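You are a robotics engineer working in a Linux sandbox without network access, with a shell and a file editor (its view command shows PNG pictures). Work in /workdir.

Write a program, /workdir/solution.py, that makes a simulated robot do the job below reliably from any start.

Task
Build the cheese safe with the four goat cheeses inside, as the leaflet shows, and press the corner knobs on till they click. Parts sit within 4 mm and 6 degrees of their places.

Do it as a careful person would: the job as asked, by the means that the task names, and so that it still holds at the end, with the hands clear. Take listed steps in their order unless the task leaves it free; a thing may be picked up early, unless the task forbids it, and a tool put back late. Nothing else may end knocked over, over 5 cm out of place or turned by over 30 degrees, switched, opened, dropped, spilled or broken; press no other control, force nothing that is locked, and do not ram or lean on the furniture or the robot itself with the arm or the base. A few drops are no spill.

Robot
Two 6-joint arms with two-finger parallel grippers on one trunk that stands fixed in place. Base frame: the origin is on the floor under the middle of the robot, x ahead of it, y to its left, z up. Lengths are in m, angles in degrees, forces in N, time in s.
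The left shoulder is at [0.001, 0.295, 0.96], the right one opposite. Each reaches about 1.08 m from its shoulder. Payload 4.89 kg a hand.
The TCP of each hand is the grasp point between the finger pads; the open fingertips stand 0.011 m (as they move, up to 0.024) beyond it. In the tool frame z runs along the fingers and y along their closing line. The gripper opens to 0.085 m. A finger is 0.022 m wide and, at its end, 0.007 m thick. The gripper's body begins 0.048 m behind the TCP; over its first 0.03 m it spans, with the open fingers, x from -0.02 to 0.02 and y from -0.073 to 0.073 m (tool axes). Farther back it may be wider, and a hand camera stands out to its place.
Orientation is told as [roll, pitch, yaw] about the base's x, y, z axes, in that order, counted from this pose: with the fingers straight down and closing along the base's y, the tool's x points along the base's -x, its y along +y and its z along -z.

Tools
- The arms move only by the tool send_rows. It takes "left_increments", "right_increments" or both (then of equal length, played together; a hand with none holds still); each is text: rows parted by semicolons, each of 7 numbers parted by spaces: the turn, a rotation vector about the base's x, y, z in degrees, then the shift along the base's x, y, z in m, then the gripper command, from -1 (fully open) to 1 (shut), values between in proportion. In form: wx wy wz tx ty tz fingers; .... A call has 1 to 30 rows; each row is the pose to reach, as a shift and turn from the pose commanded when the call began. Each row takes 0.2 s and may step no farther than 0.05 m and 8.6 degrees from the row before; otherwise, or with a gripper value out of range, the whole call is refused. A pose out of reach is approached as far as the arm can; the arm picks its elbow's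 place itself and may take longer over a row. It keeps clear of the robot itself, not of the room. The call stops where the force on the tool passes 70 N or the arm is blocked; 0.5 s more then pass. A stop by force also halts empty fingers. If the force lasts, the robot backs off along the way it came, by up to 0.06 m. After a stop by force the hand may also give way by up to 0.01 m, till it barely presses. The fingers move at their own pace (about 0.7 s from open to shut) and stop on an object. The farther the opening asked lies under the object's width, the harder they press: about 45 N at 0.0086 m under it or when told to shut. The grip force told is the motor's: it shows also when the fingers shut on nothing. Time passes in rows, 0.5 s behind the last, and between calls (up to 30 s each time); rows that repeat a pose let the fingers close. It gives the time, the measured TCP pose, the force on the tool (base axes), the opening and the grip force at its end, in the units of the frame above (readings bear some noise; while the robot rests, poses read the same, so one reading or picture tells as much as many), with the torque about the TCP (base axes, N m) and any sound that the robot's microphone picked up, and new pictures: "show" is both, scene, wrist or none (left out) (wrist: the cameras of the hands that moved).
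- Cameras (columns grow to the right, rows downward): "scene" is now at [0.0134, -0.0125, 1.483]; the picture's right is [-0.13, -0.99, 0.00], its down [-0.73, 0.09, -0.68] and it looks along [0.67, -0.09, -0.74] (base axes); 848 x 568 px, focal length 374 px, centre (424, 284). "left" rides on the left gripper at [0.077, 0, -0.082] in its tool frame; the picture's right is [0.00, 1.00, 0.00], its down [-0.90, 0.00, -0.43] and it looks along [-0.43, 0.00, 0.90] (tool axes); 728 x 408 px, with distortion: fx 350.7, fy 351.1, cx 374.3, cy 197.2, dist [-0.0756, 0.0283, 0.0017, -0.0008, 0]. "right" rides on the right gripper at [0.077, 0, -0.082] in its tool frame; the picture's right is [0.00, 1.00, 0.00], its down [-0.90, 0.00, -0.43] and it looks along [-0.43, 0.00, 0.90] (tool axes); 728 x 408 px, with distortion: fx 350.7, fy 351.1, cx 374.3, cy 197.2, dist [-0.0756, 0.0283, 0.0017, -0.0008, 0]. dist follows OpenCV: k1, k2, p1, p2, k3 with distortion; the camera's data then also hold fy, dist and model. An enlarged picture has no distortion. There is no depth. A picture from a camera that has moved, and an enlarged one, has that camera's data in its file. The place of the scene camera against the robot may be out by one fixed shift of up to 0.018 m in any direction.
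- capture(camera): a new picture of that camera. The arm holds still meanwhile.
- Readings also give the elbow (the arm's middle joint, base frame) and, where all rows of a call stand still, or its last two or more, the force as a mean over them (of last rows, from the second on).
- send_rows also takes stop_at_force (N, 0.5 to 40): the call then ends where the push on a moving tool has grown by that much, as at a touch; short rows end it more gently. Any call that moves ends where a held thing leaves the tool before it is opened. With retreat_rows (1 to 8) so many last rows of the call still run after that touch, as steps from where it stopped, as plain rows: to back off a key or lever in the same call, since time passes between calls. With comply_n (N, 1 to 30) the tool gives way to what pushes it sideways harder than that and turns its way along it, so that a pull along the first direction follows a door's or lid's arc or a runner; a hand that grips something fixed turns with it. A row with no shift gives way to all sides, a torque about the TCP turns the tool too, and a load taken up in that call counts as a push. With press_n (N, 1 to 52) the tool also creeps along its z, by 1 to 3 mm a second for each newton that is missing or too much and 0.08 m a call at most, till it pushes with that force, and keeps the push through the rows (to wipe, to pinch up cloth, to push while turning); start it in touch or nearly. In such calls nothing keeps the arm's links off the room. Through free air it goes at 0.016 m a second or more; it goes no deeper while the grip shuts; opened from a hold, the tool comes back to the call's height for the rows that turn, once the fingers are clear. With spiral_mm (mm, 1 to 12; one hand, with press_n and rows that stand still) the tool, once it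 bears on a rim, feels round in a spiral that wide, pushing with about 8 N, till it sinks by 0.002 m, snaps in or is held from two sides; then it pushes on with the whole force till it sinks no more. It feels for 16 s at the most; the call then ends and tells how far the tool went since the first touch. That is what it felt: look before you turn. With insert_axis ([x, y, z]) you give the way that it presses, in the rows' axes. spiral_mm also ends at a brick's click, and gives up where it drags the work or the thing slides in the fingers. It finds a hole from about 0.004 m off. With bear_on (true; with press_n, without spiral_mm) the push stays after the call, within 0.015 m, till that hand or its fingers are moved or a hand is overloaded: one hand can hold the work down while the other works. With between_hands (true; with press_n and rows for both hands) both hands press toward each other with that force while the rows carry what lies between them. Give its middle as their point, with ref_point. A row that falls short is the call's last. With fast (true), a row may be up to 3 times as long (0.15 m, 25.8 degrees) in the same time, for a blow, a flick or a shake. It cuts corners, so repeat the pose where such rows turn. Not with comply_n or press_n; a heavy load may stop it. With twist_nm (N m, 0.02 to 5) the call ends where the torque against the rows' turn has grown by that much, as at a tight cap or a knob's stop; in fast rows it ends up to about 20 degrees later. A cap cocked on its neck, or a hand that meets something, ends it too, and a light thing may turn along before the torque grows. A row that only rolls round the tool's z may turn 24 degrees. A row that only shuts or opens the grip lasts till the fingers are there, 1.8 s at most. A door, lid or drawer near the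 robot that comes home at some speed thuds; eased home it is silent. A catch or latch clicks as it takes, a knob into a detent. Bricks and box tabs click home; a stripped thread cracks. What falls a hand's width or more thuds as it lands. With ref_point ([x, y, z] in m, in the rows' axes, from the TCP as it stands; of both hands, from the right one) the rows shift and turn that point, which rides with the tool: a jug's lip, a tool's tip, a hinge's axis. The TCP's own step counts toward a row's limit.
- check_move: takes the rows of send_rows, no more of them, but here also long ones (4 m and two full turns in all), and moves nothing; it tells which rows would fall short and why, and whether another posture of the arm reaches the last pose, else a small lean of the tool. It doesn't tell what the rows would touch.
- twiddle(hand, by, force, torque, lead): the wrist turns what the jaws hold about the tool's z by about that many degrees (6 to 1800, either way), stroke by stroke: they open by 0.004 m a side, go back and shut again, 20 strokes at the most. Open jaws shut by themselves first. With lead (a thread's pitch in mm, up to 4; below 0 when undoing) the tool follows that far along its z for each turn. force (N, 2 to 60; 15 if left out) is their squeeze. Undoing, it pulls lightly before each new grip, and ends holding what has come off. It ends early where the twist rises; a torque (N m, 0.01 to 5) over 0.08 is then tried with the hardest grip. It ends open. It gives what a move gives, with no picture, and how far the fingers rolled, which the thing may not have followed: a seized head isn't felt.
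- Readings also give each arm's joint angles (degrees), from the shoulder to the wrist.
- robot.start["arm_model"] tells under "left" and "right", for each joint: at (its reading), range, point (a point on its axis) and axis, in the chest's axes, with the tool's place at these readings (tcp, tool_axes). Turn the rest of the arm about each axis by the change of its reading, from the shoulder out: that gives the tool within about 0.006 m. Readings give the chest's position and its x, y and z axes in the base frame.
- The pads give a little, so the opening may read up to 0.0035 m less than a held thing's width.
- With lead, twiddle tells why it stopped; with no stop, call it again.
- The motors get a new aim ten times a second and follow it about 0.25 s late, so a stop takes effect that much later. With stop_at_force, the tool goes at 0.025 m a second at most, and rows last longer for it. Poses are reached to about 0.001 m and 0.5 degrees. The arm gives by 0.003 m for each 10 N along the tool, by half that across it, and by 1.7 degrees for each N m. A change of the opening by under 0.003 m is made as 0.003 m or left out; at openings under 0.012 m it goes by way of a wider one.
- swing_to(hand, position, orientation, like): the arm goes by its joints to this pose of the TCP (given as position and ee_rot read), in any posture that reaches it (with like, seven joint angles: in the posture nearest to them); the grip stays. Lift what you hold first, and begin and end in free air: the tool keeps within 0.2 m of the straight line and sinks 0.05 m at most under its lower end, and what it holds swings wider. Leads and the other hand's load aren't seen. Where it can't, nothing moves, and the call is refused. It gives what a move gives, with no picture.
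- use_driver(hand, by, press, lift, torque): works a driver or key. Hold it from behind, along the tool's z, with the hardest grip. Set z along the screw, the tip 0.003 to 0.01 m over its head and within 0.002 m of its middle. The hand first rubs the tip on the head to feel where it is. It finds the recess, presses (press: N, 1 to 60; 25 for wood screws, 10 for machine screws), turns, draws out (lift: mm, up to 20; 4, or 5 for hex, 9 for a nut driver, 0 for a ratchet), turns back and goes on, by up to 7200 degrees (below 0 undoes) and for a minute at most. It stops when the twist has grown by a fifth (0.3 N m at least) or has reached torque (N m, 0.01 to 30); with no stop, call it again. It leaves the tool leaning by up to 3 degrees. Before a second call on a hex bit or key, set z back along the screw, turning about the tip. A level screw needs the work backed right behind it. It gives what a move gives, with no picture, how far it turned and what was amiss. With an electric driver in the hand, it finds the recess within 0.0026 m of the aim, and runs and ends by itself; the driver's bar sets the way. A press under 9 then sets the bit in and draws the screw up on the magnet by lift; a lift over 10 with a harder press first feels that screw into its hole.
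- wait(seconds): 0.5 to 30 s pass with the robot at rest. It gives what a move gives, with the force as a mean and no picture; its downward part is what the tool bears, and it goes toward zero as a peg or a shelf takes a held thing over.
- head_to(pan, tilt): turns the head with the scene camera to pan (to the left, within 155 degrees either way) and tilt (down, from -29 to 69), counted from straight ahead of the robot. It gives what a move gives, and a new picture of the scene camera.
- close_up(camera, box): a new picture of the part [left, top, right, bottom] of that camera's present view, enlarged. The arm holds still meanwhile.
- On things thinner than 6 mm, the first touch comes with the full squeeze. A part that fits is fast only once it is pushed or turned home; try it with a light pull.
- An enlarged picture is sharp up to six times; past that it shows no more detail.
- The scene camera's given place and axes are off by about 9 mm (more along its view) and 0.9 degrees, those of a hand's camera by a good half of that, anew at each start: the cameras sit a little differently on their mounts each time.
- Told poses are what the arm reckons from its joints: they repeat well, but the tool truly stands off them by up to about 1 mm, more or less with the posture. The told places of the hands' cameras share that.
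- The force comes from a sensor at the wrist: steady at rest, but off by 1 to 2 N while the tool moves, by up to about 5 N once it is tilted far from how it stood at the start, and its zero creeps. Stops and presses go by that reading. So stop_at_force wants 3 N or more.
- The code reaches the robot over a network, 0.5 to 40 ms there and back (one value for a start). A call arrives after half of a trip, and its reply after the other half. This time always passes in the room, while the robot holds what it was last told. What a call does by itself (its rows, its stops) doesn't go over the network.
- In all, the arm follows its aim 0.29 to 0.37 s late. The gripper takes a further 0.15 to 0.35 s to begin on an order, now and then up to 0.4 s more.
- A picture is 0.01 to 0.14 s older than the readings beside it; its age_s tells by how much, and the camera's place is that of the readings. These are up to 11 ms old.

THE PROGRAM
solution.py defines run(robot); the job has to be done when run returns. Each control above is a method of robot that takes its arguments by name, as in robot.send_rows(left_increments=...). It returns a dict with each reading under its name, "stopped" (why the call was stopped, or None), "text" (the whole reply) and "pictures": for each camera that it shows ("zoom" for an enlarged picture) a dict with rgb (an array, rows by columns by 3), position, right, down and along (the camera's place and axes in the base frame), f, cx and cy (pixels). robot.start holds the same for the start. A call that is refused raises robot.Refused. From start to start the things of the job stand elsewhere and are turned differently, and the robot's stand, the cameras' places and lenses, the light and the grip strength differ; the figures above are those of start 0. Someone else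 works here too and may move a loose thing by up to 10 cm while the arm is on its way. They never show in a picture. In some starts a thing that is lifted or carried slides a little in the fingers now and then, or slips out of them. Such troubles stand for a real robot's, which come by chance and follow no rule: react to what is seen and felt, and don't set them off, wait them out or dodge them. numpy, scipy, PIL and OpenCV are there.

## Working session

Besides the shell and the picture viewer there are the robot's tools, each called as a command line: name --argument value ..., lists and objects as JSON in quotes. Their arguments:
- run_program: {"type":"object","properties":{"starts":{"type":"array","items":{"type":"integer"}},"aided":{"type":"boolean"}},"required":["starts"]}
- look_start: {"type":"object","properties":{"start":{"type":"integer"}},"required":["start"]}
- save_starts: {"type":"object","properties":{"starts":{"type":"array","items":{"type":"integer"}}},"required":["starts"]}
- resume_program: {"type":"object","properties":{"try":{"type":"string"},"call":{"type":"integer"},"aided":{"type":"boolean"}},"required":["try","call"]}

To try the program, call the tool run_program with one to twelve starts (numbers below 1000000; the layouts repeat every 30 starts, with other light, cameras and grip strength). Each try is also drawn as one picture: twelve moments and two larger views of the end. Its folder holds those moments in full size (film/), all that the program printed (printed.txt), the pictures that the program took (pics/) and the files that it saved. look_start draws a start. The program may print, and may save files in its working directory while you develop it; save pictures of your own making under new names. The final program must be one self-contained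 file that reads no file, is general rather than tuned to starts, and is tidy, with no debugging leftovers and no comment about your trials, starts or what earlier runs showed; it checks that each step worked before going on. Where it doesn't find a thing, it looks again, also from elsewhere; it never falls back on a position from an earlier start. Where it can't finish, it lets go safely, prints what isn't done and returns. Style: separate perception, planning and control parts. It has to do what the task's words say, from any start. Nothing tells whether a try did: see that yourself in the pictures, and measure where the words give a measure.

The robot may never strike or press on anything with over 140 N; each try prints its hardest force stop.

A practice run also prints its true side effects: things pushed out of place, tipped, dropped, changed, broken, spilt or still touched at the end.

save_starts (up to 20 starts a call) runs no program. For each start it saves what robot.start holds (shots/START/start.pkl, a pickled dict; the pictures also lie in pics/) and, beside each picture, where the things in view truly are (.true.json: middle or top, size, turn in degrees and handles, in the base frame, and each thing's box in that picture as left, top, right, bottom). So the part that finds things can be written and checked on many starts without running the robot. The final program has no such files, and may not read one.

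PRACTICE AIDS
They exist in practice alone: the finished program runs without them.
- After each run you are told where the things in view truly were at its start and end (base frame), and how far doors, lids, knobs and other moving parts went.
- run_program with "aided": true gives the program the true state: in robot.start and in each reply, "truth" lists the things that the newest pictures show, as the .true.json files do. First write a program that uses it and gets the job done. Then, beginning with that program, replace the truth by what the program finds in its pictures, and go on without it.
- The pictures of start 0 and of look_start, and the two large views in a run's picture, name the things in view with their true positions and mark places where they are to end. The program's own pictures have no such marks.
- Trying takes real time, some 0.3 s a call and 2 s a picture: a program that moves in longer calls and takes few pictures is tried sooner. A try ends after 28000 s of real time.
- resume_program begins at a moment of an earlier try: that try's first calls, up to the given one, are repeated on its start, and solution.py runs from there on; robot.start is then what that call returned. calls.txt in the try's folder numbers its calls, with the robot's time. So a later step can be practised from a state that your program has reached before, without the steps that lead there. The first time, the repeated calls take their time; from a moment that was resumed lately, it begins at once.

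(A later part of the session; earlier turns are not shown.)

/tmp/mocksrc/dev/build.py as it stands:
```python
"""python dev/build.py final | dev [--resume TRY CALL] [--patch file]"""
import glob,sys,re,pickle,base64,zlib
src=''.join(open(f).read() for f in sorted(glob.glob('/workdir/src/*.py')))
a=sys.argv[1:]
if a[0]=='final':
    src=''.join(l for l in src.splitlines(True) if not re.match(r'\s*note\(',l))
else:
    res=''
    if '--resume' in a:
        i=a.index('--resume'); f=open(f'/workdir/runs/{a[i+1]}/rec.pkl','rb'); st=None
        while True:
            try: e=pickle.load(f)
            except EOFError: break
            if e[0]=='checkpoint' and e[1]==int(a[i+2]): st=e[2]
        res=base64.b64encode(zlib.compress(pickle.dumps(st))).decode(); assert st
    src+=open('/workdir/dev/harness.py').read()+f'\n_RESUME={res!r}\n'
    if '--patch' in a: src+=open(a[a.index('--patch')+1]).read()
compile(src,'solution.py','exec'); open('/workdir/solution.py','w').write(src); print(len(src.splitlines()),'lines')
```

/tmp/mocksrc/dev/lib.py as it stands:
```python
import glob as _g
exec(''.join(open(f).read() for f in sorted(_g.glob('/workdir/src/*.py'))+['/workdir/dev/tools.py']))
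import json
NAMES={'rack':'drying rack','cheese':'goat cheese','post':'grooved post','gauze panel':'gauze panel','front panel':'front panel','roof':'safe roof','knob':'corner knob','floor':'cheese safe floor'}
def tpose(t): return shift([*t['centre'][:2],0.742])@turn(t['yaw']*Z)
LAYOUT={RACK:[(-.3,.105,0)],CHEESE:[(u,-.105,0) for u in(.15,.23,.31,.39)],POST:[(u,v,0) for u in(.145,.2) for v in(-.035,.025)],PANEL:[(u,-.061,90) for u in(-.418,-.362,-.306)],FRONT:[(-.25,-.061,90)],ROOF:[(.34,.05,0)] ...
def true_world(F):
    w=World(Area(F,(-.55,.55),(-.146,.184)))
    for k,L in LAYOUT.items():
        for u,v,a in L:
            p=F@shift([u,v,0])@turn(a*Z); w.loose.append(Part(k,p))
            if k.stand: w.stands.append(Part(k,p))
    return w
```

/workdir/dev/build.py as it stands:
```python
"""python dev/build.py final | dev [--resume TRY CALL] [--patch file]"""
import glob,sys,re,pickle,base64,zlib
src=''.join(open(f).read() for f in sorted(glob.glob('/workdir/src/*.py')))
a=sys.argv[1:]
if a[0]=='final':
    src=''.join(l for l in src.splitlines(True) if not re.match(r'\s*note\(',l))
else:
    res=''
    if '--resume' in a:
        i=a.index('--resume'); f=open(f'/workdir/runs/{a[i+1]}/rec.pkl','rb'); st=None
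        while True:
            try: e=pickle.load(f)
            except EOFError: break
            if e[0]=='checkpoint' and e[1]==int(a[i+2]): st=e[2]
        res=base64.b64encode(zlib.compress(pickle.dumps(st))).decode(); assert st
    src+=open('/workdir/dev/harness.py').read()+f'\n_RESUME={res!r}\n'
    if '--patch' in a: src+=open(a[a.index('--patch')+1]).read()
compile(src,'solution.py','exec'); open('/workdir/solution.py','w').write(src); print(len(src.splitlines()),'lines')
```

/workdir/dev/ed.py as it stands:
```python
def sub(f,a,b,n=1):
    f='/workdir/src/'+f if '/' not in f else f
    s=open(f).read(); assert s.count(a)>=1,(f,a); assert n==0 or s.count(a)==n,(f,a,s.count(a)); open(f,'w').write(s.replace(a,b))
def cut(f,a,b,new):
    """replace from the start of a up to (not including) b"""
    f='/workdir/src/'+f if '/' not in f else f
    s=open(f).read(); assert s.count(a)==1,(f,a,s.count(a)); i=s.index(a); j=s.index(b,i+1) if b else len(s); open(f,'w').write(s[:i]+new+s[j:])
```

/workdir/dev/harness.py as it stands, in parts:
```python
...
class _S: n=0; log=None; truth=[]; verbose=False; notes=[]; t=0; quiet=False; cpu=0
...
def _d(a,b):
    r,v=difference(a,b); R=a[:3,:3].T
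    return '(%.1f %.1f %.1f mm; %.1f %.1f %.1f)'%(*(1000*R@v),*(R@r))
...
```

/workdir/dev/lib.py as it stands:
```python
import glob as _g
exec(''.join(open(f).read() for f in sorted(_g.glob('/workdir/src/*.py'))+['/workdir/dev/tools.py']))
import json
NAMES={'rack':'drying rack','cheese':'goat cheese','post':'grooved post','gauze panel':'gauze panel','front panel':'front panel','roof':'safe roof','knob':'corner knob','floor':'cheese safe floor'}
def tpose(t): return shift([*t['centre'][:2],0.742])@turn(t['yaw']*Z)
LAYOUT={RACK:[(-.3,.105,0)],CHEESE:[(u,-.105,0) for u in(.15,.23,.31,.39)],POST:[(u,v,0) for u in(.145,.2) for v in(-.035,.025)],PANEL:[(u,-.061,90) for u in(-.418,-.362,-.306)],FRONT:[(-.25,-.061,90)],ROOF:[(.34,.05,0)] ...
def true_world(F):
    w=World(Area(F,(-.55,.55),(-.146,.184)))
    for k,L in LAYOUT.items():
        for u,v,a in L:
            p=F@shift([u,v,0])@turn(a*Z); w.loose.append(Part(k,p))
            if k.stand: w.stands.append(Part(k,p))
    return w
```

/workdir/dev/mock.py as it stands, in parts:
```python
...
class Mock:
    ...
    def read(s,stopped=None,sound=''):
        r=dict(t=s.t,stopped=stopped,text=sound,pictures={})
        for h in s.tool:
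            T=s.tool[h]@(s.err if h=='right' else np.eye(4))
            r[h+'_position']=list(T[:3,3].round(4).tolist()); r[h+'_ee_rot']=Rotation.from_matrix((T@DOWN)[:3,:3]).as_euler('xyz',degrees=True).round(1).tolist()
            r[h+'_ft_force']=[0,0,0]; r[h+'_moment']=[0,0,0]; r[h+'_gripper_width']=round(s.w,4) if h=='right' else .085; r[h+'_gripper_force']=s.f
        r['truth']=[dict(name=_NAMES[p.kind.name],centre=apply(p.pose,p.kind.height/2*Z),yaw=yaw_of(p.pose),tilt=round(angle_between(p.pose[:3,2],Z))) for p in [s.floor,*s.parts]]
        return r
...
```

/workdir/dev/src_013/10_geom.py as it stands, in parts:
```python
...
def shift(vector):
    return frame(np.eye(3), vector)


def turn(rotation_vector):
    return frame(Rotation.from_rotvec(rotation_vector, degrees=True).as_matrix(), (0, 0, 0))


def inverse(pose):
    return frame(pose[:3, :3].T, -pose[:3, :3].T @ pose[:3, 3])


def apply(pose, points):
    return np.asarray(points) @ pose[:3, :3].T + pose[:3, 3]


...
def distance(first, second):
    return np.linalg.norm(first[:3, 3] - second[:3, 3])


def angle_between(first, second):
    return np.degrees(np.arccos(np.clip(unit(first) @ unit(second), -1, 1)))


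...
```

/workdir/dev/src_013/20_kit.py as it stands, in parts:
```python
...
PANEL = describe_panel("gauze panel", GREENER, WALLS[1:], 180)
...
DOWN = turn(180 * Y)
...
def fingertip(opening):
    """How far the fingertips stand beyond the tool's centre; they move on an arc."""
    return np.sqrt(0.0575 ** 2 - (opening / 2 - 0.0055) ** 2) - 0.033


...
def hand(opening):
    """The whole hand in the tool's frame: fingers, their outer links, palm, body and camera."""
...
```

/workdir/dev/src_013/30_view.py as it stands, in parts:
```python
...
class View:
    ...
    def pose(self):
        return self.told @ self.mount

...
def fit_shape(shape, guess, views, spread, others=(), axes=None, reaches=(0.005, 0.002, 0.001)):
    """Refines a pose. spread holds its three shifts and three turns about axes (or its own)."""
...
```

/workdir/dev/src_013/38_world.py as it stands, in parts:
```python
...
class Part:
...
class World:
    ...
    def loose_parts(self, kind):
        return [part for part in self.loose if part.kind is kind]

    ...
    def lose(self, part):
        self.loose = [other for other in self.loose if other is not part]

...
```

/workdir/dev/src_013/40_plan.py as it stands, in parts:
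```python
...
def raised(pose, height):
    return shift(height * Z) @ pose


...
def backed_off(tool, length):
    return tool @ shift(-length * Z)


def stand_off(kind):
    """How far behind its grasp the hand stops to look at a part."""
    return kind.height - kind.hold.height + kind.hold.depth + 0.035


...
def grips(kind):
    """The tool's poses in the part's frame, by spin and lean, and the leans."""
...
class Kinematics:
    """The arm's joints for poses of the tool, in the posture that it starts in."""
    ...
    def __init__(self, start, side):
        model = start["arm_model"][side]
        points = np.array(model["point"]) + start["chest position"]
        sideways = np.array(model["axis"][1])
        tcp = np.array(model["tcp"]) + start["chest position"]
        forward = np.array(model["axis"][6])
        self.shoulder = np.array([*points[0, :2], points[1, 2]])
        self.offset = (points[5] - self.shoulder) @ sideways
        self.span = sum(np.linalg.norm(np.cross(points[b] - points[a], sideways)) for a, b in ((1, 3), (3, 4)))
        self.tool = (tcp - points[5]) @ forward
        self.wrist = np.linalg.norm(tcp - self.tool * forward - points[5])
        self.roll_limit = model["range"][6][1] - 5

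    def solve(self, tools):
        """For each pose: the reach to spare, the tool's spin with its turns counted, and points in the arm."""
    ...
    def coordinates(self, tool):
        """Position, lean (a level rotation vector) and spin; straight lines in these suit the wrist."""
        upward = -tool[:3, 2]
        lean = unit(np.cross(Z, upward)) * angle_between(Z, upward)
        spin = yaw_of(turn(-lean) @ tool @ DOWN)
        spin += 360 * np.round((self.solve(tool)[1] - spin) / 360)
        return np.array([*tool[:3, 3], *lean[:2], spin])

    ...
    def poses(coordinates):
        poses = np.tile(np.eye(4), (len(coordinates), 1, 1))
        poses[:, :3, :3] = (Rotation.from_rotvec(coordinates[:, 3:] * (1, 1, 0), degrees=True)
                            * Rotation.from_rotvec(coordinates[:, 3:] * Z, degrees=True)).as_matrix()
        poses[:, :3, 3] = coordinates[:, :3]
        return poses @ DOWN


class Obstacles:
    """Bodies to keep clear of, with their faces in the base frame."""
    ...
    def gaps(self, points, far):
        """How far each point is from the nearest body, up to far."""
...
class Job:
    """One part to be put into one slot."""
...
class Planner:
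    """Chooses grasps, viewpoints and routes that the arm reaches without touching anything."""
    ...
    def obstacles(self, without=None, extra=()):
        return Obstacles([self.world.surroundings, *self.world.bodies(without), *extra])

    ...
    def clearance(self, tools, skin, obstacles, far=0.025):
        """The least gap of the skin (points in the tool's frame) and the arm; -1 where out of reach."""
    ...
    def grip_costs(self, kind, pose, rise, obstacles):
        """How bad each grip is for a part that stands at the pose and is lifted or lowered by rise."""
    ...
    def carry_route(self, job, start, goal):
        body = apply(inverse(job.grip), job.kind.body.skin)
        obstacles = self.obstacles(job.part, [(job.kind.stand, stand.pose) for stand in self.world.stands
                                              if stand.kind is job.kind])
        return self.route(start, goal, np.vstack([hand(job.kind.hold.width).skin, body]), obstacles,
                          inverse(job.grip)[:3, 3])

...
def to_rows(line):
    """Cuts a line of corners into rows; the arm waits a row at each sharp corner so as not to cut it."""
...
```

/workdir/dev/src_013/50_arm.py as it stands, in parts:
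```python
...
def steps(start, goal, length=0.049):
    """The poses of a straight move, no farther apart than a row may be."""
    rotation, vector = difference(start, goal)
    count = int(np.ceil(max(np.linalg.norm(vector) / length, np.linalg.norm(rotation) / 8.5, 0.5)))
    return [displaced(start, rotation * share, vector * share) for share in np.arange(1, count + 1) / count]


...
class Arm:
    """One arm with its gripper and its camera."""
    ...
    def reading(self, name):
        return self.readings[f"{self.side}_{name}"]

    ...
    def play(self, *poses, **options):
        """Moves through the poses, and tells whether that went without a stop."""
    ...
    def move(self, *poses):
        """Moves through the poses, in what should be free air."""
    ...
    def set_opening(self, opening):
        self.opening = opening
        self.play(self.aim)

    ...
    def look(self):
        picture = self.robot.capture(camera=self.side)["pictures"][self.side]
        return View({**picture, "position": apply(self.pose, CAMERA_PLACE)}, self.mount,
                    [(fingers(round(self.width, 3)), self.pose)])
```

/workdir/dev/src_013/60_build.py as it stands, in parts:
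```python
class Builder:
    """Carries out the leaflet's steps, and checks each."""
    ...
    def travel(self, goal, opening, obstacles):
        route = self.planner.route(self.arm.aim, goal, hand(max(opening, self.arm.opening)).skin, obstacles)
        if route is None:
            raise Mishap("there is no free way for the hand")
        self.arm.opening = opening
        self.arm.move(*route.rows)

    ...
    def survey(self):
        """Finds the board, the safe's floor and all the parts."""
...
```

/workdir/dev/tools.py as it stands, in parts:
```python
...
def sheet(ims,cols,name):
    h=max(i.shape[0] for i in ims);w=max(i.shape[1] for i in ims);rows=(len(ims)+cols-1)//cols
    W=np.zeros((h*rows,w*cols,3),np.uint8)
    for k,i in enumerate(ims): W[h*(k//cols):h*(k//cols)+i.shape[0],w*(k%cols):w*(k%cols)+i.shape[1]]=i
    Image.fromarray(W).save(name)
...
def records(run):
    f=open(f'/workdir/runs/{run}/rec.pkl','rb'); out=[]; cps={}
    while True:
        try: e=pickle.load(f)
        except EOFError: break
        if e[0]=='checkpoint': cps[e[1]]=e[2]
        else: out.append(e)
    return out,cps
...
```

```bash
cd /workdir; python - <<'E'
exec(open('dev/ed.py').read())
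sub('40_plan.py','forward = np.array(model["axis"][6])','forward = np.array(model["tool_axes"][2])')
E
cat > dev/x_hand.py <<'E'

def _pan(tilt=45):
    T=[t for t in _S.truth if 'panel' in t['name'] and (t['tilt']>tilt or t['centre'][2]>0.85)]; print('   panel',[(t['centre'],t['yaw'],t['tilt']) for t in T]); return T
def _say(tag,a): print(tag,a.side,a.reading('position'),a.reading('ee_rot'),'w',a.width,a.reading('gripper_force'),'F',a.reading('ft_force'),a.reading('moment'),a.reading('joint angles'),a.readings['stopped'])
def _plan(world,planner,pose,kl):
    best=None
    for c,spin in [((x,0,z),0) for x in(-.03,0,.03) for z in(.006,.111)]+[((x,0,z),90) for x in(-.0626,.0626) for z in(.03,.0585,.087)]:
        for face in(1,-1):
            for flip in(0,180):
                g=shift(c)@turn(face*90*X)@turn((spin+flip)*Z)@DOWN; g=backed_off(g,fingertip(.012)-0.0)
                T=pose@g
                if T[2,2]>-0.5: continue
                gap=planner.clearance(np.array([raised(T,.003),backed_off(T,.03),backed_off(T,.06)]),hand(.024).skin,planner.obstacles())
                score=gap[0]+gap[1]+gap[2]+.003*(spin==0)
                if best is None or score>best[0]: best=(score,g,c,spin,gap)
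    print(best[2:]); return best[1]
def _meet(world,planner,kl,gr):
    place=apply(world.board.pose,(-.3,.03,.27)); out=[]
    head=np.degrees(np.arctan2(*(place-kl.shoulder)[1::-1]))+15
    for side in(1,-1):
        for z in(.03,.0585,.087):
            for flip in(0,180):
                gl=backed_off(shift((side*.0626,0,z))@turn(side*90*Y)@turn(flip*Z)@DOWN,fingertip(.007)-.012)
                sep=min(Obstacles([(hand(.024),gr)]).gaps(apply(gl,hand(.05).skin),.05).min(),.02)
                for roll in np.arange(-180,180,15):
                    L=shift(place)@turn(head*Z)@turn(90*Y)@turn(roll*Z); R=L@inverse(gl)@gr
                    if kl.solve(L)[0]>.02 and planner.kinematics.solve(R)[0]>.02 and sep>.008:
                        out.append((angle_between(R[:3,2],-Z)+.05*abs(kl.solve(L)[1]-head)+.05*abs(planner.kinematics.solve(R)[1])-200*sep,gl,L,R,sep,roll))
    b=min(out,key=lambda o:o[0]); print('meet',b[0],b[4:]); return b[1:4]
def _build(self):
    self.survey(); arm,world=self.arm,self.world; F=world.floor
    left=Arm(self.robot,'left'); kl=Kinematics.__new__(Kinematics); kl.__dict__.update(self.kinematics.__dict__); kl.shoulder=kl.shoulder*(1,-1,1); kl.offset*=-1
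    world.lose(min(world.loose_parts(PANEL),key=lambda p:distance(p.pose,F@shift((-.362,-.061,0)))))
    C=shift((0.715,-0.008,0.7455))@turn(-46*Z); pose=C@turn(-90*X)@shift(-0.0585*Z); part=Part(PANEL,pose)
    g=_plan(world,self.planner,pose,kl); T=pose@g; world.loose.append(part)
    self.travel(backed_off(T,0.06),0.024,self.planner.obstacles()); arm.look()
    arm.play(backed_off(T,0.012)); arm.play(*steps(backed_off(T,0.012),backed_off(T,-0.005),0.0015),stop_at_force=3)
    print('tips over board',(arm.pose[2,3]-fingertip(arm.width))-0.742); _say('down',arm); arm.look()
    arm.set_opening(0.0); _say('pinch',arm); arm.look()
    gr=inverse(pose)@arm.pose; job=Job(part,0,gr,None)
    arm.play(*steps(arm.aim,raised(arm.aim,0.03),0.008)); _say('lifted',arm); arm.look(); _pan()
    arm.move(raised(arm.aim,0.13)); arm.look(); _pan()
    gl,L,R=_meet(world,self.planner,kl,gr)
    route=self.planner.carry_route(job,arm.aim,R); arm.move(*route.rows); _say('there',arm); arm.look(); _pan()
    world.lose(part); pl=Planner(kl,world); obs=pl.obstacles(extra=[(hand(.024),R),(PANEL.body,R@inverse(gr))])
    route=pl.route(left.aim,backed_off(L,.08),hand(.085).skin,obs); left.opening=.05
    left.play(*route.rows); _say('near',left); print(distance(left.pose,backed_off(L,.08)))
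    left.play(L,stop_at_force=5); _say('at',left); print(distance(left.pose,L)); arm.look()
    left.set_opening(0.0); _say('closed',left); arm.play(arm.aim); _say('closed',arm); arm.look()
    arm.set_opening(.024); arm.move(backed_off(arm.aim,.12)); arm.look(); _pan()
    U=left.pose@inverse(gl); roll=min(np.arange(-180,181,1),key=lambda r:angle_between((left.aim@turn(r*Z)@inverse(gl))[:3,2],Z))
    L2=left.aim@turn(roll*Z); left.play(*kl.poses(to_rows(np.array([kl.coordinates(left.aim),kl.coordinates(L2)]))[1:])); _say('rolled',left); arm.look(); _pan()
    U=left.pose@inverse(gl); part=Part(PANEL,U); world.loose=[part]
    tools,leans=grips(PANEL); obs=self.planner.obstacles(extra=[(hand(.007),left.pose)])
    costs=self.planner.grip_costs(PANEL,U,0,obs)[0]+np.abs(leans); i=np.unravel_index(costs.argmin(),costs.shape); print(costs.round())
    G=U@tools[i]; self.travel(backed_off(G,stand_off(PANEL)),.026,obs); v=arm.look(); _pan()
    fit=fit_shape(PANEL.shape,U,[v],(.003,.003,.003,2,2,2),[(hand(.007),left.pose)],reaches=(.006,.003,.0015,.001)); print('fit',fit.quality,_d(U,fit.pose))
    G=fit.pose@tools[i]; arm.play(G,stop_at_force=4); _say('down',arm); arm.set_opening(0.0); _say('gripped',arm); arm.look()
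    left.set_opening(.05); left.play(backed_off(left.aim,.08)); _say('left off',left); arm.look(); _pan()
Builder.build=_build
E
python dev/build.py dev --resume 013_start336 102 --patch dev/x_hand.py; sed -n 1,14p runs/014_start336/log.txt | cut -c1-200; grep -n "^   #" runs/014_start336/log.txt | sed -n 1,14p | cut -c1-150; head -3 runs/014_start336/calls.txt; sed -n 100,106p runs/014_start336/calls.txt
```

```text
2064 lines
  job gauze panel 1 0 180 5 219.4109
  option 84.8872 15
  job gauze panel 2 180 180 0 220.3809
  option 56.1245 11
  job gauze panel 1 180 0 5 228.3463
  option 79.8085 14
  job gauze panel 2 180 0 0 229.3809
   #1 227.7 send_rows n11  [0.515, -0.0463, 0.9198] [0.2, 0.3, -135.7] F [0.9, 0.1, 0.5] M [0.02, 0.15, -0.01] w 0.0264 0.1  
   #2 capture
  facings gauze panel [299] False
 loose gauze panel q 0.93/789 (-0.2 -0.0 0.1 mm; 0.0 0.0 0.0) err(-0.8 0.7 0.7; yaw 0.5 tilt 0)
   #3 230.8 send_rows n2 {'stop_at_force': 4} [0.515, -0.0461, 0.8672] [0.0, 0.2, -135.6] F [1.1, 0.8, 0.4] M [-0.11, 0.16, 0.02] w 0.0264 0.1  
   #4 232.1 send_rows n1  [0.5149, -0.0461, 0.8672] [0.0, 0.2, -135.6] F [0.7, 0.9, 0.1] M [-0.1, 0.1, 0.02] w 0.0068 29.4  
   #5 240.5 send_rows n30  [0.7022, 0.0079, 0.9943] [-2.9, 8.5, 26.6] F [0.3, 0.1, 0.3] M [0.0, 0.02, 0.02] w 0.0068 29.3  
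8:   #1 227.7 send_rows n11  [0.515, -0.0463, 0.9198] [0.2, 0.3, -135.7] F [0.9, 0.1, 0.5] M [0.02, 0.15, -0.01] w 0.0264 0.1  
9:   #2 capture
12:   #3 230.8 send_rows n2 {'stop_at_force': 4} [0.515, -0.0461, 0.8672] [0.0, 0.2, -135.6] F [1.1, 0.8, 0.4] M [-0.11, 0.16, 0.02] w 0.0264 0.1  
13:   #4 232.1 send_rows n1  [0.5149, -0.0461, 0.8672] [0.0, 0.2, -135.6] F [0.7, 0.9, 0.1] M [-0.1, 0.1, 0.02] w 0.0068 29.4  
14:   #5 240.5 send_rows n30  [0.7022, 0.0079, 0.9943] [-2.9, 8.5, 26.6] F [0.3, 0.1, 0.3] M [0.0, 0.02, 0.02] w 0.0068 29.3  
15:   #6 244.4 send_rows n16  [0.6884, -0.0322, 0.87] [14.9, 0.4, 134.5] F [1.2, 1.1, 0.9] M [-0.08, 0.13, 0.03] w 0.0068 29.6  
16:   #7 246.3 send_rows n4  [0.6983, -0.0223, 0.9213] [15.0, 0.1, 134.5] F [0.0, 0.1, 0.0] M [0.02, -0.01, 0.02] w 0.026 0.1  
17:   #8 250.6 send_rows n17  [0.5405, -0.0812, 1.0423] [0.1, -10.2, -0.6] F [1.6, -0.6, -0.7] M [0.1, 0.21, 0.01] w 0.0853 0.0  
18:   #9 capture
19:   #10 257.9 send_rows n15  [0.6774, -0.0446, 0.8266] [0.0, 0.1, -46.1] F [1.3, 0.7, -0.2] M [-0.11, 0.2, -0.01] w 0.024 0.0  
20:   #11 capture
21:   #12 259.1 send_rows n1  [0.6824, -0.0441, 0.816] [-4.6, -0.6, -46.0] F [0.7, 0.5, 3.4] M [-0.15, 0.18, -0.02] w 0.024 0.6 stopped in row 1 (righ
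22:   #13 260.0 send_rows n10 {'stop_at_force': 3} [0.6825, -0.0435, 0.8173] [-3.3, -0.5, -45.9] F [0.8, 0.1, 2.6] M [-0.08, 0.2, -0.01] w 0.0244 1.3 
23:   #14 capture
1 2.4 s send_rows
2 2.4 s capture
3 6.3 s send_rows
100 220.4 s send_rows
101 222.5 s send_rows
102 222.5 s capture
103 227.7 s send_rows
104 227.8 s capture
105 230.8 s send_rows
106 232.1 s send_rows
```

resume_program --try "runs/014_start336" --call 111 --aided true

```text
start 336: the program ran to its end; ended at 289 s after 32 calls; force stops 0; side effects: none; picture: runs/015_start336/film.png
truly, at the start (base frame, m): cheese safe floor middle [0.814, -0.262, 0.757], turned -46.0 degrees; drying rack middle [0.678, 0.026, 0.776], turned -46.0 degrees; goat cheese middle [0.844, -0.442, 0.753], turned -46.0 degrees; goat cheese middle [0.9, -0.499, 0.753], turned -46.0 degrees; goat cheese middle [0.956, -0.556, 0.753], turned -46.0 degrees; goat cheese middle [1.012, -0.614, 0.753], turned -46.0 degrees; grooved post middle [0.89, -0.39, 0.82], turned -46.0 degrees; grooved post middle [0.928, -0.429, 0.82], turned -46.0 degrees; grooved post middle [0.933, -0.348, 0.82], turned -46.0 degrees; grooved post middle [0.971, -0.387, 0.82], turned -46.0 degrees; gauze panel middle [0.477, -0.006, 0.801], turned 44.0 degrees; gauze panel middle [0.516, -0.046, 0.801], turned 44.0 degrees; gauze panel middle [0.555, -0.086, 0.801], turned 44.0 degrees; front panel middle [0.598, -0.13, 0.801], turned 44.0 degrees; safe roof middle [1.087, -0.469, 0.762], turned -46.0 degrees; corner knob middle [0.6, -0.198, 0.753], turned -46.0 degrees
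truly, at the end (base frame, m): cheese safe floor middle [0.814, -0.262, 0.757], turned -46.0 degrees; drying rack middle [0.813, -0.261, 0.806], turned -46.0 degrees; goat cheese middle [0.813, -0.309, 0.794], turned -29.0 degrees; goat cheese middle [0.814, -0.215, 0.794], turned -46.0 degrees; goat cheese middle [0.859, -0.263, 0.794], turned -44.0 degrees; goat cheese middle [0.767, -0.261, 0.794], turned -46.0 degrees; grooved post middle [0.92, -0.263, 0.831], turned 135.0 degrees; grooved post middle [0.815, -0.156, 0.831], turned -136.0 degrees; grooved post middle [0.812, -0.368, 0.831], turned 44.0 degrees; grooved post middle [0.707, -0.26, 0.831], turned -45.0 degrees; gauze panel middle [0.477, -0.006, 0.801], turned 44.0 degrees; gauze panel middle [0.717, -0.01, 0.745], turned -46.0 degrees; gauze panel middle [0.555, -0.086, 0.801], turned 44.0 degrees; front panel middle [0.598, -0.13, 0.801], turned 44.0 degrees; safe roof middle [1.087, -0.469, 0.762], turned -46.0 degrees; corner knob middle [0.6, -0.198, 0.753], turned -46.0 degrees
h right [0.6915, 0.0568, 0.7732] [-0.1, 0.0, 44.0] w 0.0 20.1 F [-0.5, 0.3, 4.8] [-0.01, 0.07, 0.02] [27.3, 53.5, 0.0, 66.8, 120.3, 90.1, -16.6] None
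lifted right [0.6915, 0.0568, 0.7892] [-0.2, 0.1, 44.0] w 0.0 23.4 F [0.6, 0.0, -0.5] [0.0, 0.06, -0.03] [27.4, 52.3, 0.0, 66.4, 118.7, 90.2, -16.6] stopped in row 3 (right hand): the held thing left the tool; the commanded pose is now the measured one
   panel [([0.717, -0.01, 0.745], -46.0, 90)]
   panel [([0.717, -0.01, 0.745], -46.0, 90)]
meet 5.089537182170517 (np.float64(0.012609377097784827), np.int64(-90))
there right [0.6575, 0.0217, 1.0404] [-0.2, 0.0, 66.8] w 0.0 24.3 F [0.9, 0.7, 0.2] [-0.09, 0.11, -0.01] [26.1, 34.3, 0.0, 60.0, 94.4, 90.1, -40.6] None
   panel [([0.717, -0.01, 0.745], -46.0, 90)]
near left [0.5502, 0.0067, 1.0124] [-89.8, -0.1, 66.5] w 0.0504 0.1 F [0.7, -1.5, 2.7] [0.23, 0.47, 0.15] [30.9, 39.8, 0.0, 122.3, 251.9, 97.4, 89.9] None
0.0005851612909156813
at left [0.6236, -0.0249, 1.0129] [-90.0, -0.1, 66.5] w 0.0504 0.0 F [0.6, -1.2, 2.4] [0.2, 0.47, 0.1] [29.6, 44.2, 0.0, 109.6, 243.7, 96.1, 89.9] None
0.0008008183261444539
closed left [0.6236, -0.0249, 1.0128] [-90.0, -0.1, 66.5] w 0.0 21.1 F [0.5, -1.1, 2.7] [0.23, 0.49, 0.1] [29.6, 44.2, 0.0, 109.6, 243.7, 96.1, 89.9] None
closed right [0.6572, 0.0216, 1.04] [-0.2, -0.1, 66.8] w 0.0 23.9 F [1.2, 0.5, 0.0] [-0.07, 0.16, 0.0] [26.1, 34.2, 0.0, 60.2, 94.6, 90.1, -40.7] None
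   panel [([0.717, -0.01, 0.745], -46.0, 90)]
rolled left [0.6234, -0.0249, 1.0128] [176.4, -89.8, 159.9] w 0.0 21.6 F [1.2, -1.4, 2.3] [0.2, 0.43, 0.12] [29.6, 44.3, 0.0, 109.6, 244.1, 95.9, 0.0] None
   panel [([0.717, -0.01, 0.745], -46.0, 90)]
[[10025. 10020.    45.    17.     5.     0.     5.    10.    15.    20.    25.]
 [   25.    20.    15.    10.     5.     0.     5.    17.    45. 10020. 10025.]]
   panel [([0.717, -0.01, 0.745], -46.0, 90)]
fit 0.18484848484848485 (-1.2 0.1 0.1 mm; 0.4 -0.8 0.1)
down right [0.6891, -0.0549, 1.1069] [0.2, -1.0, -23.9] w 0.0268 0.0 F [0.6, 0.1, 0.3] [-0.01, 0.09, 0.0] [19.7, 31.3, 0.0, 55.1, 87.3, 90.5, 43.6] None
gripped right [0.6891, -0.055, 1.1069] [0.7, -0.8, -23.9] w 0.0 24.3 F [0.8, 0.4, 0.3] [-0.04, 0.12, 0.0] [19.5, 31.1, 0.0, 55.6, 87.7, 90.1, 43.4] None
left off left [0.5504, 0.0065, 1.0122] [-167.1, -89.8, 143.4] w 0.05 0.1 F [1.1, -1.6, 2.4] [0.22, 0.45, 0.13] [30.8, 40.2, 0.0, 122.1, 252.6, 97.1, 0.0] None
   panel [([0.717, -0.01, 0.745], -46.0, 90)]
The cheese safe is built.
end: calls 32 t 288.7 cpu 1
```

```bash
cd /workdir; cat runs/015_start336/printed.txt | head -8 | cut -c1-300; grep "^   #" runs/015_start336/log.txt | head -12 | cut -c1-260; cat > /tmp/k2.py <<'E'
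exec(open('/workdir/dev/data.py').read())
R,c=records(sys.argv[1]); idx=[i for i,e in enumerate(R) if e[0]=='capture']; print(idx)
sheet([cv2.imdecode(R[i][2]['pictures'][R[i][1]['camera']]['rgb'],1) for i in [idx[int(k)] for k in sys.argv[2:]]],2,'/workdir/view/a.png')
E
python /tmp/k2.py 015_start336 0 1 2 3 6 9
```

```text
((-0.0626, 0, 0.087), 90, array([0.0064, 0.025 , 0.025 ]))
tips over board 0.005368572571657126
down right [0.6916, 0.0566, 0.7715] [-0.2, 0.1, 44.0] w 0.024 0.0 F [0.2, 0.6, 1.8] [-0.05, 0.01, 0.0] [27.4, 53.6, 0.0, 66.9, 120.4, 90.2, -16.6] stopped in row 11 (right hand): the force on the tool changed by as much as was asked; the commanded pose now lies on the row's line, as far along as the
pinch right [0.6915, 0.0568, 0.7732] [-0.1, 0.0, 44.0] w 0.0 20.1 F [-0.5, 0.3, 4.8] [-0.01, 0.07, 0.02] [27.3, 53.5, 0.0, 66.8, 120.3, 90.1, -16.6] None
lifted right [0.6915, 0.0568, 0.7892] [-0.2, 0.1, 44.0] w 0.0 23.4 F [0.6, 0.0, -0.5] [0.0, 0.06, -0.03] [27.4, 52.3, 0.0, 66.4, 118.7, 90.2, -16.6] stopped in row 3 (right hand): the held thing left the tool; the commanded pose is now the measured one
   panel [([0.717, -0.01, 0.745], -46.0, 90)]
   panel [([0.717, -0.01, 0.745], -46.0, 90)]
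meet 5.089537182170517 (np.float64(0.012609377097784827), np.int64(-90))
   #1 252.9 send_rows n7  [0.6916, 0.0568, 0.8298] [0.2, 0.2, 44.0] F [0.8, 0.5, -0.3] M [-0.07, 0.1, 0.01] w 0.0236 0.1  
   #2 capture
   #3 253.9 send_rows n1  [0.6915, 0.0566, 0.7827] [0.0, 0.1, 44.0] F [0.0, 0.3, 0.5] M [-0.01, -0.03, 0.03] w 0.0236 0.1  
   #4 256.6 send_rows n12 {'stop_at_force': 3} [0.6916, 0.0566, 0.7715] [-0.2, 0.1, 44.0] F [0.2, 0.6, 1.8] M [-0.05, 0.01, 0.0] w 0.024 0.0 stopped in row 11 (right hand): the force on the tool changed by as much as was asked; the 
   #5 capture
   #6 257.9 send_rows n1  [0.6915, 0.0568, 0.7732] [-0.1, 0.0, 44.0] F [-0.5, 0.3, 4.8] M [-0.01, 0.07, 0.02] w 0.0 20.1  
   #7 capture
   #8 259.0 send_rows n4  [0.6915, 0.0568, 0.7892] [-0.2, 0.1, 44.0] F [0.6, 0.0, -0.5] M [0.0, 0.06, -0.03] w 0.0 23.4 stopped in row 3 (right hand): the held thing left the tool; the commanded pose is now the 
   #9 capture
   #10 260.4 send_rows n3  [0.6915, 0.0567, 0.9192] [-0.2, 0.0, 44.0] F [0.3, 0.6, -0.2] M [-0.06, 0.05, -0.01] w 0.0 24.1  
   #11 capture
   #12 262.2 send_rows n3  [0.6575, 0.0217, 1.0404] [-0.2, 0.0, 66.8] F [0.9, 0.7, 0.2] M [-0.09, 0.11, -0.01] w 0.0 24.3  
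[2, 5, 7, 9, 11, 13, 16, 19, 22, 24, 26, 29, 32]
```

View /workdir/view/a.png

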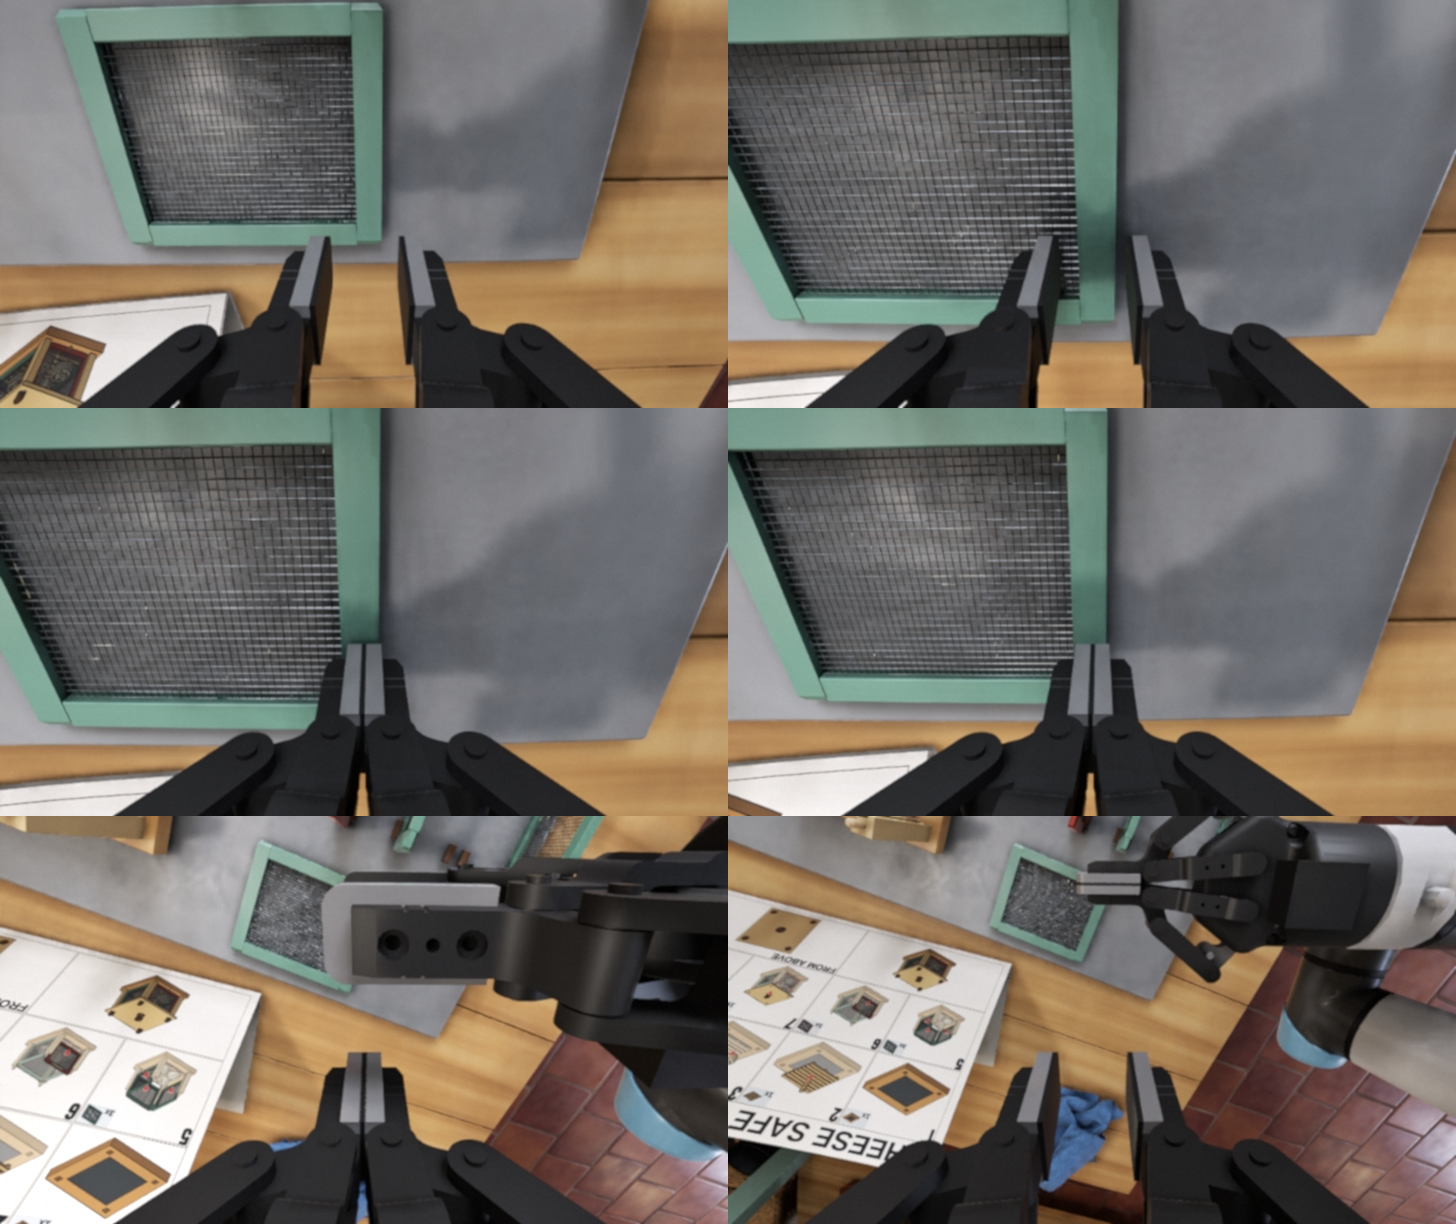

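```bash
cd /workdir; cat > dev/x_pinch.py <<'E'

def _flat():
    return min((t for t in _S.truth if 'panel' in t['name']),key=lambda t:np.linalg.norm(np.array(t['centre'])-(.715,-.008,.745)))
def _build(self):
    self.survey(); arm,world=self.arm,self.world; arm.opening=.024
    t=dict(centre=(0.715,-0.008,0.7455),yaw=-46); first=True
    for tilt,press,target in [(0,2,.0125),(0,10,.0125),(0,10,0.),(8,2,.0125),(8,10,.0125),(8,10,0.),(16,4,.0125),(16,10,0.),(0,25,.012),(0,25,0.),(25,6,.014),(-5,8,.0125)]:
        C=shift([*t['centre'][:2],.742])@turn(t['yaw']*Z)
        if C[0,0]<0: C=C@turn(180*Z)
        # outer side is -x; the wrist leans outward
        T=backed_off(C@shift((-.0626,0.0,.0055-.009*np.sin(np.radians(tilt))))@turn(-tilt*Y)@turn(90*Z)@DOWN,fingertip(.02))
        arm.opening=.022
        if first: self.travel(raised(T,.06),.022,self.planner.obstacles()); first=False
        arm.play(raised(T,.03),raised(T,.008)); arm.play(*steps(raised(T,.008),raised(T,-.012),0.0015),stop_at_force=max(3,press))
        z0=arm.pose[2,3]-T[2,3]; f0=arm.reading('ft_force')[2]
        if press>f0+1: arm.play(raised(arm.aim,-(press-f0)*.0003))
        z1=arm.pose[2,3]-T[2,3]; f1=arm.reading('ft_force')[2]
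        arm.set_opening(target); arm.play(arm.aim)
        print((tilt,press,target),'z %.1f/%.1f/%.1f'%(1e3*z0,1e3*z1,1e3*(arm.pose[2,3]-T[2,3])),'F',f0,f1,arm.reading('ft_force')[2],'w',arm.width,arm.reading('gripper_force'),end=' ')
        low=arm.pose
        ok=arm.play(*steps(arm.aim,raised(low,0.03),0.006)); arm.look(); t=_flat()
        print('lift',ok,arm.width,arm.reading('gripper_force'),t['centre'],t['yaw'],t['tilt'])
        if t['centre'][2]>.748:
            arm.play(raised(low,.001)); arm.set_opening(.022); arm.play(raised(low,.03)); arm.look(); t=_flat()
Builder.build=_build
E
python dev/build.py dev --resume 013_start336 102 --patch dev/x_pinch.py
```

```text
2029 lines
```

resume_program --try "runs/014_start336" --call 111 --aided true

```text
start 336: the program ran to its end; ended at 366 s after 83 calls; force stops 0; side effects: none; picture: runs/016_start336/film.png
truly, at the start (base frame, m): cheese safe floor middle [0.814, -0.262, 0.757], turned -46.0 degrees; drying rack middle [0.678, 0.026, 0.776], turned -46.0 degrees; goat cheese middle [0.844, -0.442, 0.753], turned -46.0 degrees; goat cheese middle [0.9, -0.499, 0.753], turned -46.0 degrees; goat cheese middle [0.956, -0.556, 0.753], turned -46.0 degrees; goat cheese middle [1.012, -0.614, 0.753], turned -46.0 degrees; grooved post middle [0.89, -0.39, 0.82], turned -46.0 degrees; grooved post middle [0.928, -0.429, 0.82], turned -46.0 degrees; grooved post middle [0.933, -0.348, 0.82], turned -46.0 degrees; grooved post middle [0.971, -0.387, 0.82], turned -46.0 degrees; gauze panel middle [0.477, -0.006, 0.801], turned 44.0 degrees; gauze panel middle [0.516, -0.046, 0.801], turned 44.0 degrees; gauze panel middle [0.555, -0.086, 0.801], turned 44.0 degrees; front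 panel middle [0.598, -0.13, 0.801], turned 44.0 degrees; safe roof middle [1.087, -0.469, 0.762], turned -46.0 degrees; corner knob middle [0.6, -0.198, 0.753], turned -46.0 degrees
truly, at the end (base frame, m): cheese safe floor middle [0.814, -0.261, 0.757], turned -46.0 degrees; drying rack middle [0.813, -0.261, 0.806], turned -46.0 degrees; goat cheese middle [0.814, -0.215, 0.794], turned -46.0 degrees; goat cheese middle [0.86, -0.263, 0.794], turned -44.0 degrees; goat cheese middle [0.767, -0.261, 0.794], turned -46.0 degrees; grooved post middle [0.92, -0.263, 0.831], turned 135.0 degrees; grooved post middle [0.815, -0.156, 0.831], turned -136.0 degrees; gauze panel middle [0.477, -0.006, 0.801], turned 44.0 degrees; gauze panel middle [0.749, -0.039, 0.745], turned -46.0 degrees; gauze panel middle [0.555, -0.086, 0.801], turned 44.0 degrees; front panel middle [0.598, -0.13, 0.801], turned 44.0 degrees; corner knob middle [0.6, -0.198, 0.753], turned -46.0 degrees; corner knob middle [0.638, -0.237, 0.753], turned -46.0 degrees; corner knob middle [0.643, -0.156, 0.753], turned -46.0 degrees; corner knob middle [0.681, -0.195, 0.753], turned -46.0 degrees; grey parts board middle [0.828, -0.247, 0.744], turned -46.0 degrees
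(0, 2, 0.0125) z -0.2/-0.2/0.2 F 1.1 1.1 2.1 w 0.0128 0.1 lift True 0.0128 0.1 [0.716, -0.009, 0.745] -46.0 90
(0, 10, 0.0125) z -0.3/-0.7/1.9 F 2.2 5.8 0.5 w 0.0128 0.0 lift True 0.0128 0.0 [0.721, -0.013, 0.745] -46.0 90
(0, 10, 0.0) z -0.6/-0.7/1.5 F 1.4 6.0 11.0 w 0.0 19.7 lift False 0.0 23.8 [0.724, -0.015, 0.745] -46.0 90
(8, 2, 0.0125) z -0.7/-0.7/-0.1 F 1.3 1.3 2.9 w 0.0132 0.2 lift True 0.0128 0.0 [0.724, -0.016, 0.745] -46.0 90
(8, 10, 0.0125) z -1.2/-1.4/1.6 F 2.3 6.1 5.1 w 0.012 0.0 lift True 0.0124 0.0 [0.728, -0.019, 0.745] -46.0 90
(8, 10, 0.0) z -1.0/-1.2/2.4 F 1.6 6.3 12.6 w 0.0 21.7 lift True 0.0 21.5 [0.733, -0.024, 0.745] -46.0 90
(16, 4, 0.0125) z 1.6/1.5/0.9 F 1.4 3.1 1.9 w 0.0132 1.1 lift True 0.0128 0.0 [0.734, -0.025, 0.745] -46.0 90
(16, 10, 0.0) z 1.3/1.1/3.0 F 2.8 6.9 7.8 w 0.0 19.9 lift False 0.0 24.3 [0.739, -0.03, 0.745] -46.0 90
(0, 25, 0.012) z -0.5/-1.0/-0.3 F 3.3 12.6 13.5 w 0.0128 3.1 lift True 0.0116 0.0 [0.742, -0.033, 0.745] -46.0 90
(0, 25, 0.0) z -3.5/-4.5/1.3 F 15.0 20.7 13.5 w 0.0 24.6 lift True 0.0 24.0 [0.749, -0.039, 0.745] -46.0 90
(25, 6, 0.014) z 5.2/5.1/3.9 F 1.7 3.2 0.4 w 0.0136 0.1 lift True 0.0136 0.0 [0.75, -0.04, 0.745] -46.0 90
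(-5, 8, 0.0125) z 0.2/0.1/0.3 F 1.8 3.5 4.5 w 0.0128 0.1 lift True 0.0128 0.0 [0.749, -0.039, 0.745] -46.0 90
The cheese safe is built.
end: calls 83 t 365.8 cpu 1
```

```bash
cd /workdir; grep "^   #" runs/016_start336/log.txt | sed -n 1,24p | cut -c1-200; python /tmp/k2.py 016_start336 0 1 2 9
```

```text
   #1 252.8 send_rows n7  [0.6711, 0.0375, 0.832] [-0.2, 0.4, 44.0] F [0.8, -0.5, -0.1] M [0.08, 0.1, -0.01] w 0.0216 0.0  
   #2 253.9 send_rows n2  [0.6714, 0.0377, 0.7806] [0.1, -0.1, 44.0] F [0.1, 0.2, 0.0] M [-0.01, 0.01, 0.03] w 0.0216 0.2  
   #3 256.3 send_rows n14 {'stop_at_force': 3} [0.6714, 0.0363, 0.7716] [0.1, -0.1, 44.0] F [0.5, 0.5, 1.1] M [-0.03, 0.07, 0.0] w 0.022 0.1 stopped in row 9 (right hand): the force on the tool change
   #4 257.6 send_rows n1  [0.6714, 0.0362, 0.772] [0.1, -0.1, 44.0] F [0.6, 0.2, 1.7] M [-0.06, 0.07, -0.01] w 0.0128 0.0  
   #5 258.5 send_rows n1  [0.6714, 0.0362, 0.772] [0.1, -0.1, 44.0] F [0.8, -0.1, 2.1] M [-0.01, 0.09, -0.01] w 0.0128 0.1  
   #6 260.4 send_rows n6  [0.6713, 0.0362, 0.8018] [0.1, -0.1, 44.0] F [0.3, 0.1, -0.3] M [-0.01, 0.07, -0.01] w 0.0128 0.1  
   #7 capture
   #8 261.6 send_rows n2  [0.6727, 0.036, 0.7798] [0.1, -0.1, 44.0] F [1.2, 0.3, 0.5] M [-0.02, 0.17, 0.0] w 0.022 0.0  
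   #9 264.5 send_rows n14 {'stop_at_force': 10} [0.6729, 0.0356, 0.7715] [0.0, 0.0, 43.9] F [0.5, 0.6, 2.2] M [0.0, 0.18, -0.02] w 0.0216 0.1 stopped in row 12 (right hand): the force on the tool chan
   #10 265.4 send_rows n1  [0.6728, 0.0356, 0.7711] [-0.4, -0.1, 43.9] F [1.6, -0.4, 5.8] M [-0.04, 0.06, 0.0] w 0.022 0.5  
   #11 267.2 send_rows n1  [0.6731, 0.0364, 0.7737] [-0.1, 0.0, 44.0] F [-0.5, 0.5, 1.6] M [0.06, 0.03, -0.02] w 0.0128 0.1 stopped in row 1 (right hand): the held thing left the tool; the commanded p
   #12 268.1 send_rows n1  [0.6734, 0.0361, 0.7737] [-0.1, 0.0, 44.0] F [-0.4, -0.3, 0.5] M [0.1, 0.0, -0.02] w 0.0128 0.0  
   #13 270.1 send_rows n6  [0.6742, 0.0358, 0.8035] [-0.1, 0.0, 44.0] F [0.9, 0.6, -0.6] M [-0.06, 0.13, 0.0] w 0.0128 0.0  
   #14 capture
   #15 271.9 send_rows n2  [0.6773, 0.0319, 0.7797] [-0.1, 0.0, 44.0] F [0.9, 0.7, 0.5] M [-0.08, 0.12, 0.01] w 0.022 0.0  
   #16 274.8 send_rows n14 {'stop_at_force': 10} [0.6777, 0.0316, 0.7712] [-0.4, 0.0, 43.9] F [0.3, 0.8, 1.4] M [-0.03, 0.05, 0.0] w 0.022 0.1 stopped in row 12 (right hand): the force on the tool cha
   #17 275.7 send_rows n1  [0.6779, 0.0316, 0.7711] [-0.1, 0.2, 43.9] F [-1.2, -0.7, 6.0] M [-0.06, 0.02, -0.01] w 0.022 0.0  
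   #18 277.2 send_rows n1  [0.6783, 0.0323, 0.7733] [-0.1, 0.0, 43.9] F [-0.6, -0.1, 10.7] M [-0.01, 0.13, 0.0] w 0.0 19.6  
   #19 278.1 send_rows n1  [0.6783, 0.0323, 0.7733] [-0.1, 0.0, 43.9] F [-0.4, -0.1, 11.0] M [-0.01, 0.15, 0.02] w 0.0 19.7  
   #20 279.3 send_rows n6  [0.6782, 0.0322, 0.7852] [-0.1, 0.1, 43.9] F [0.1, 0.1, -0.7] M [-0.01, -0.01, -0.01] w 0.0 23.8 stopped in row 4 (right hand): the held thing left the tool; the commanded p
   #21 capture
   #22 280.5 send_rows n2  [0.6781, 0.032, 0.7783] [-7.9, 0.2, 43.8] F [0.5, -0.1, 0.9] M [0.05, 0.07, 0.0] w 0.022 0.1  
   #23 283.0 send_rows n14 {'stop_at_force': 3} [0.6784, 0.0322, 0.7696] [-7.9, 0.2, 43.8] F [1.5, 0.4, 1.3] M [-0.01, 0.17, -0.01] w 0.022 0.0 stopped in row 10 (right hand): the force on the tool ch
   #24 284.3 send_rows n1  [0.6784, 0.0324, 0.7703] [-8.0, 0.2, 43.8] F [1.7, 0.5, 2.6] M [-0.04, 0.18, -0.01] w 0.0132 0.6  
[7, 14, 21, 27, 34, 41, 48, 55, 62, 69, 76, 83]
```

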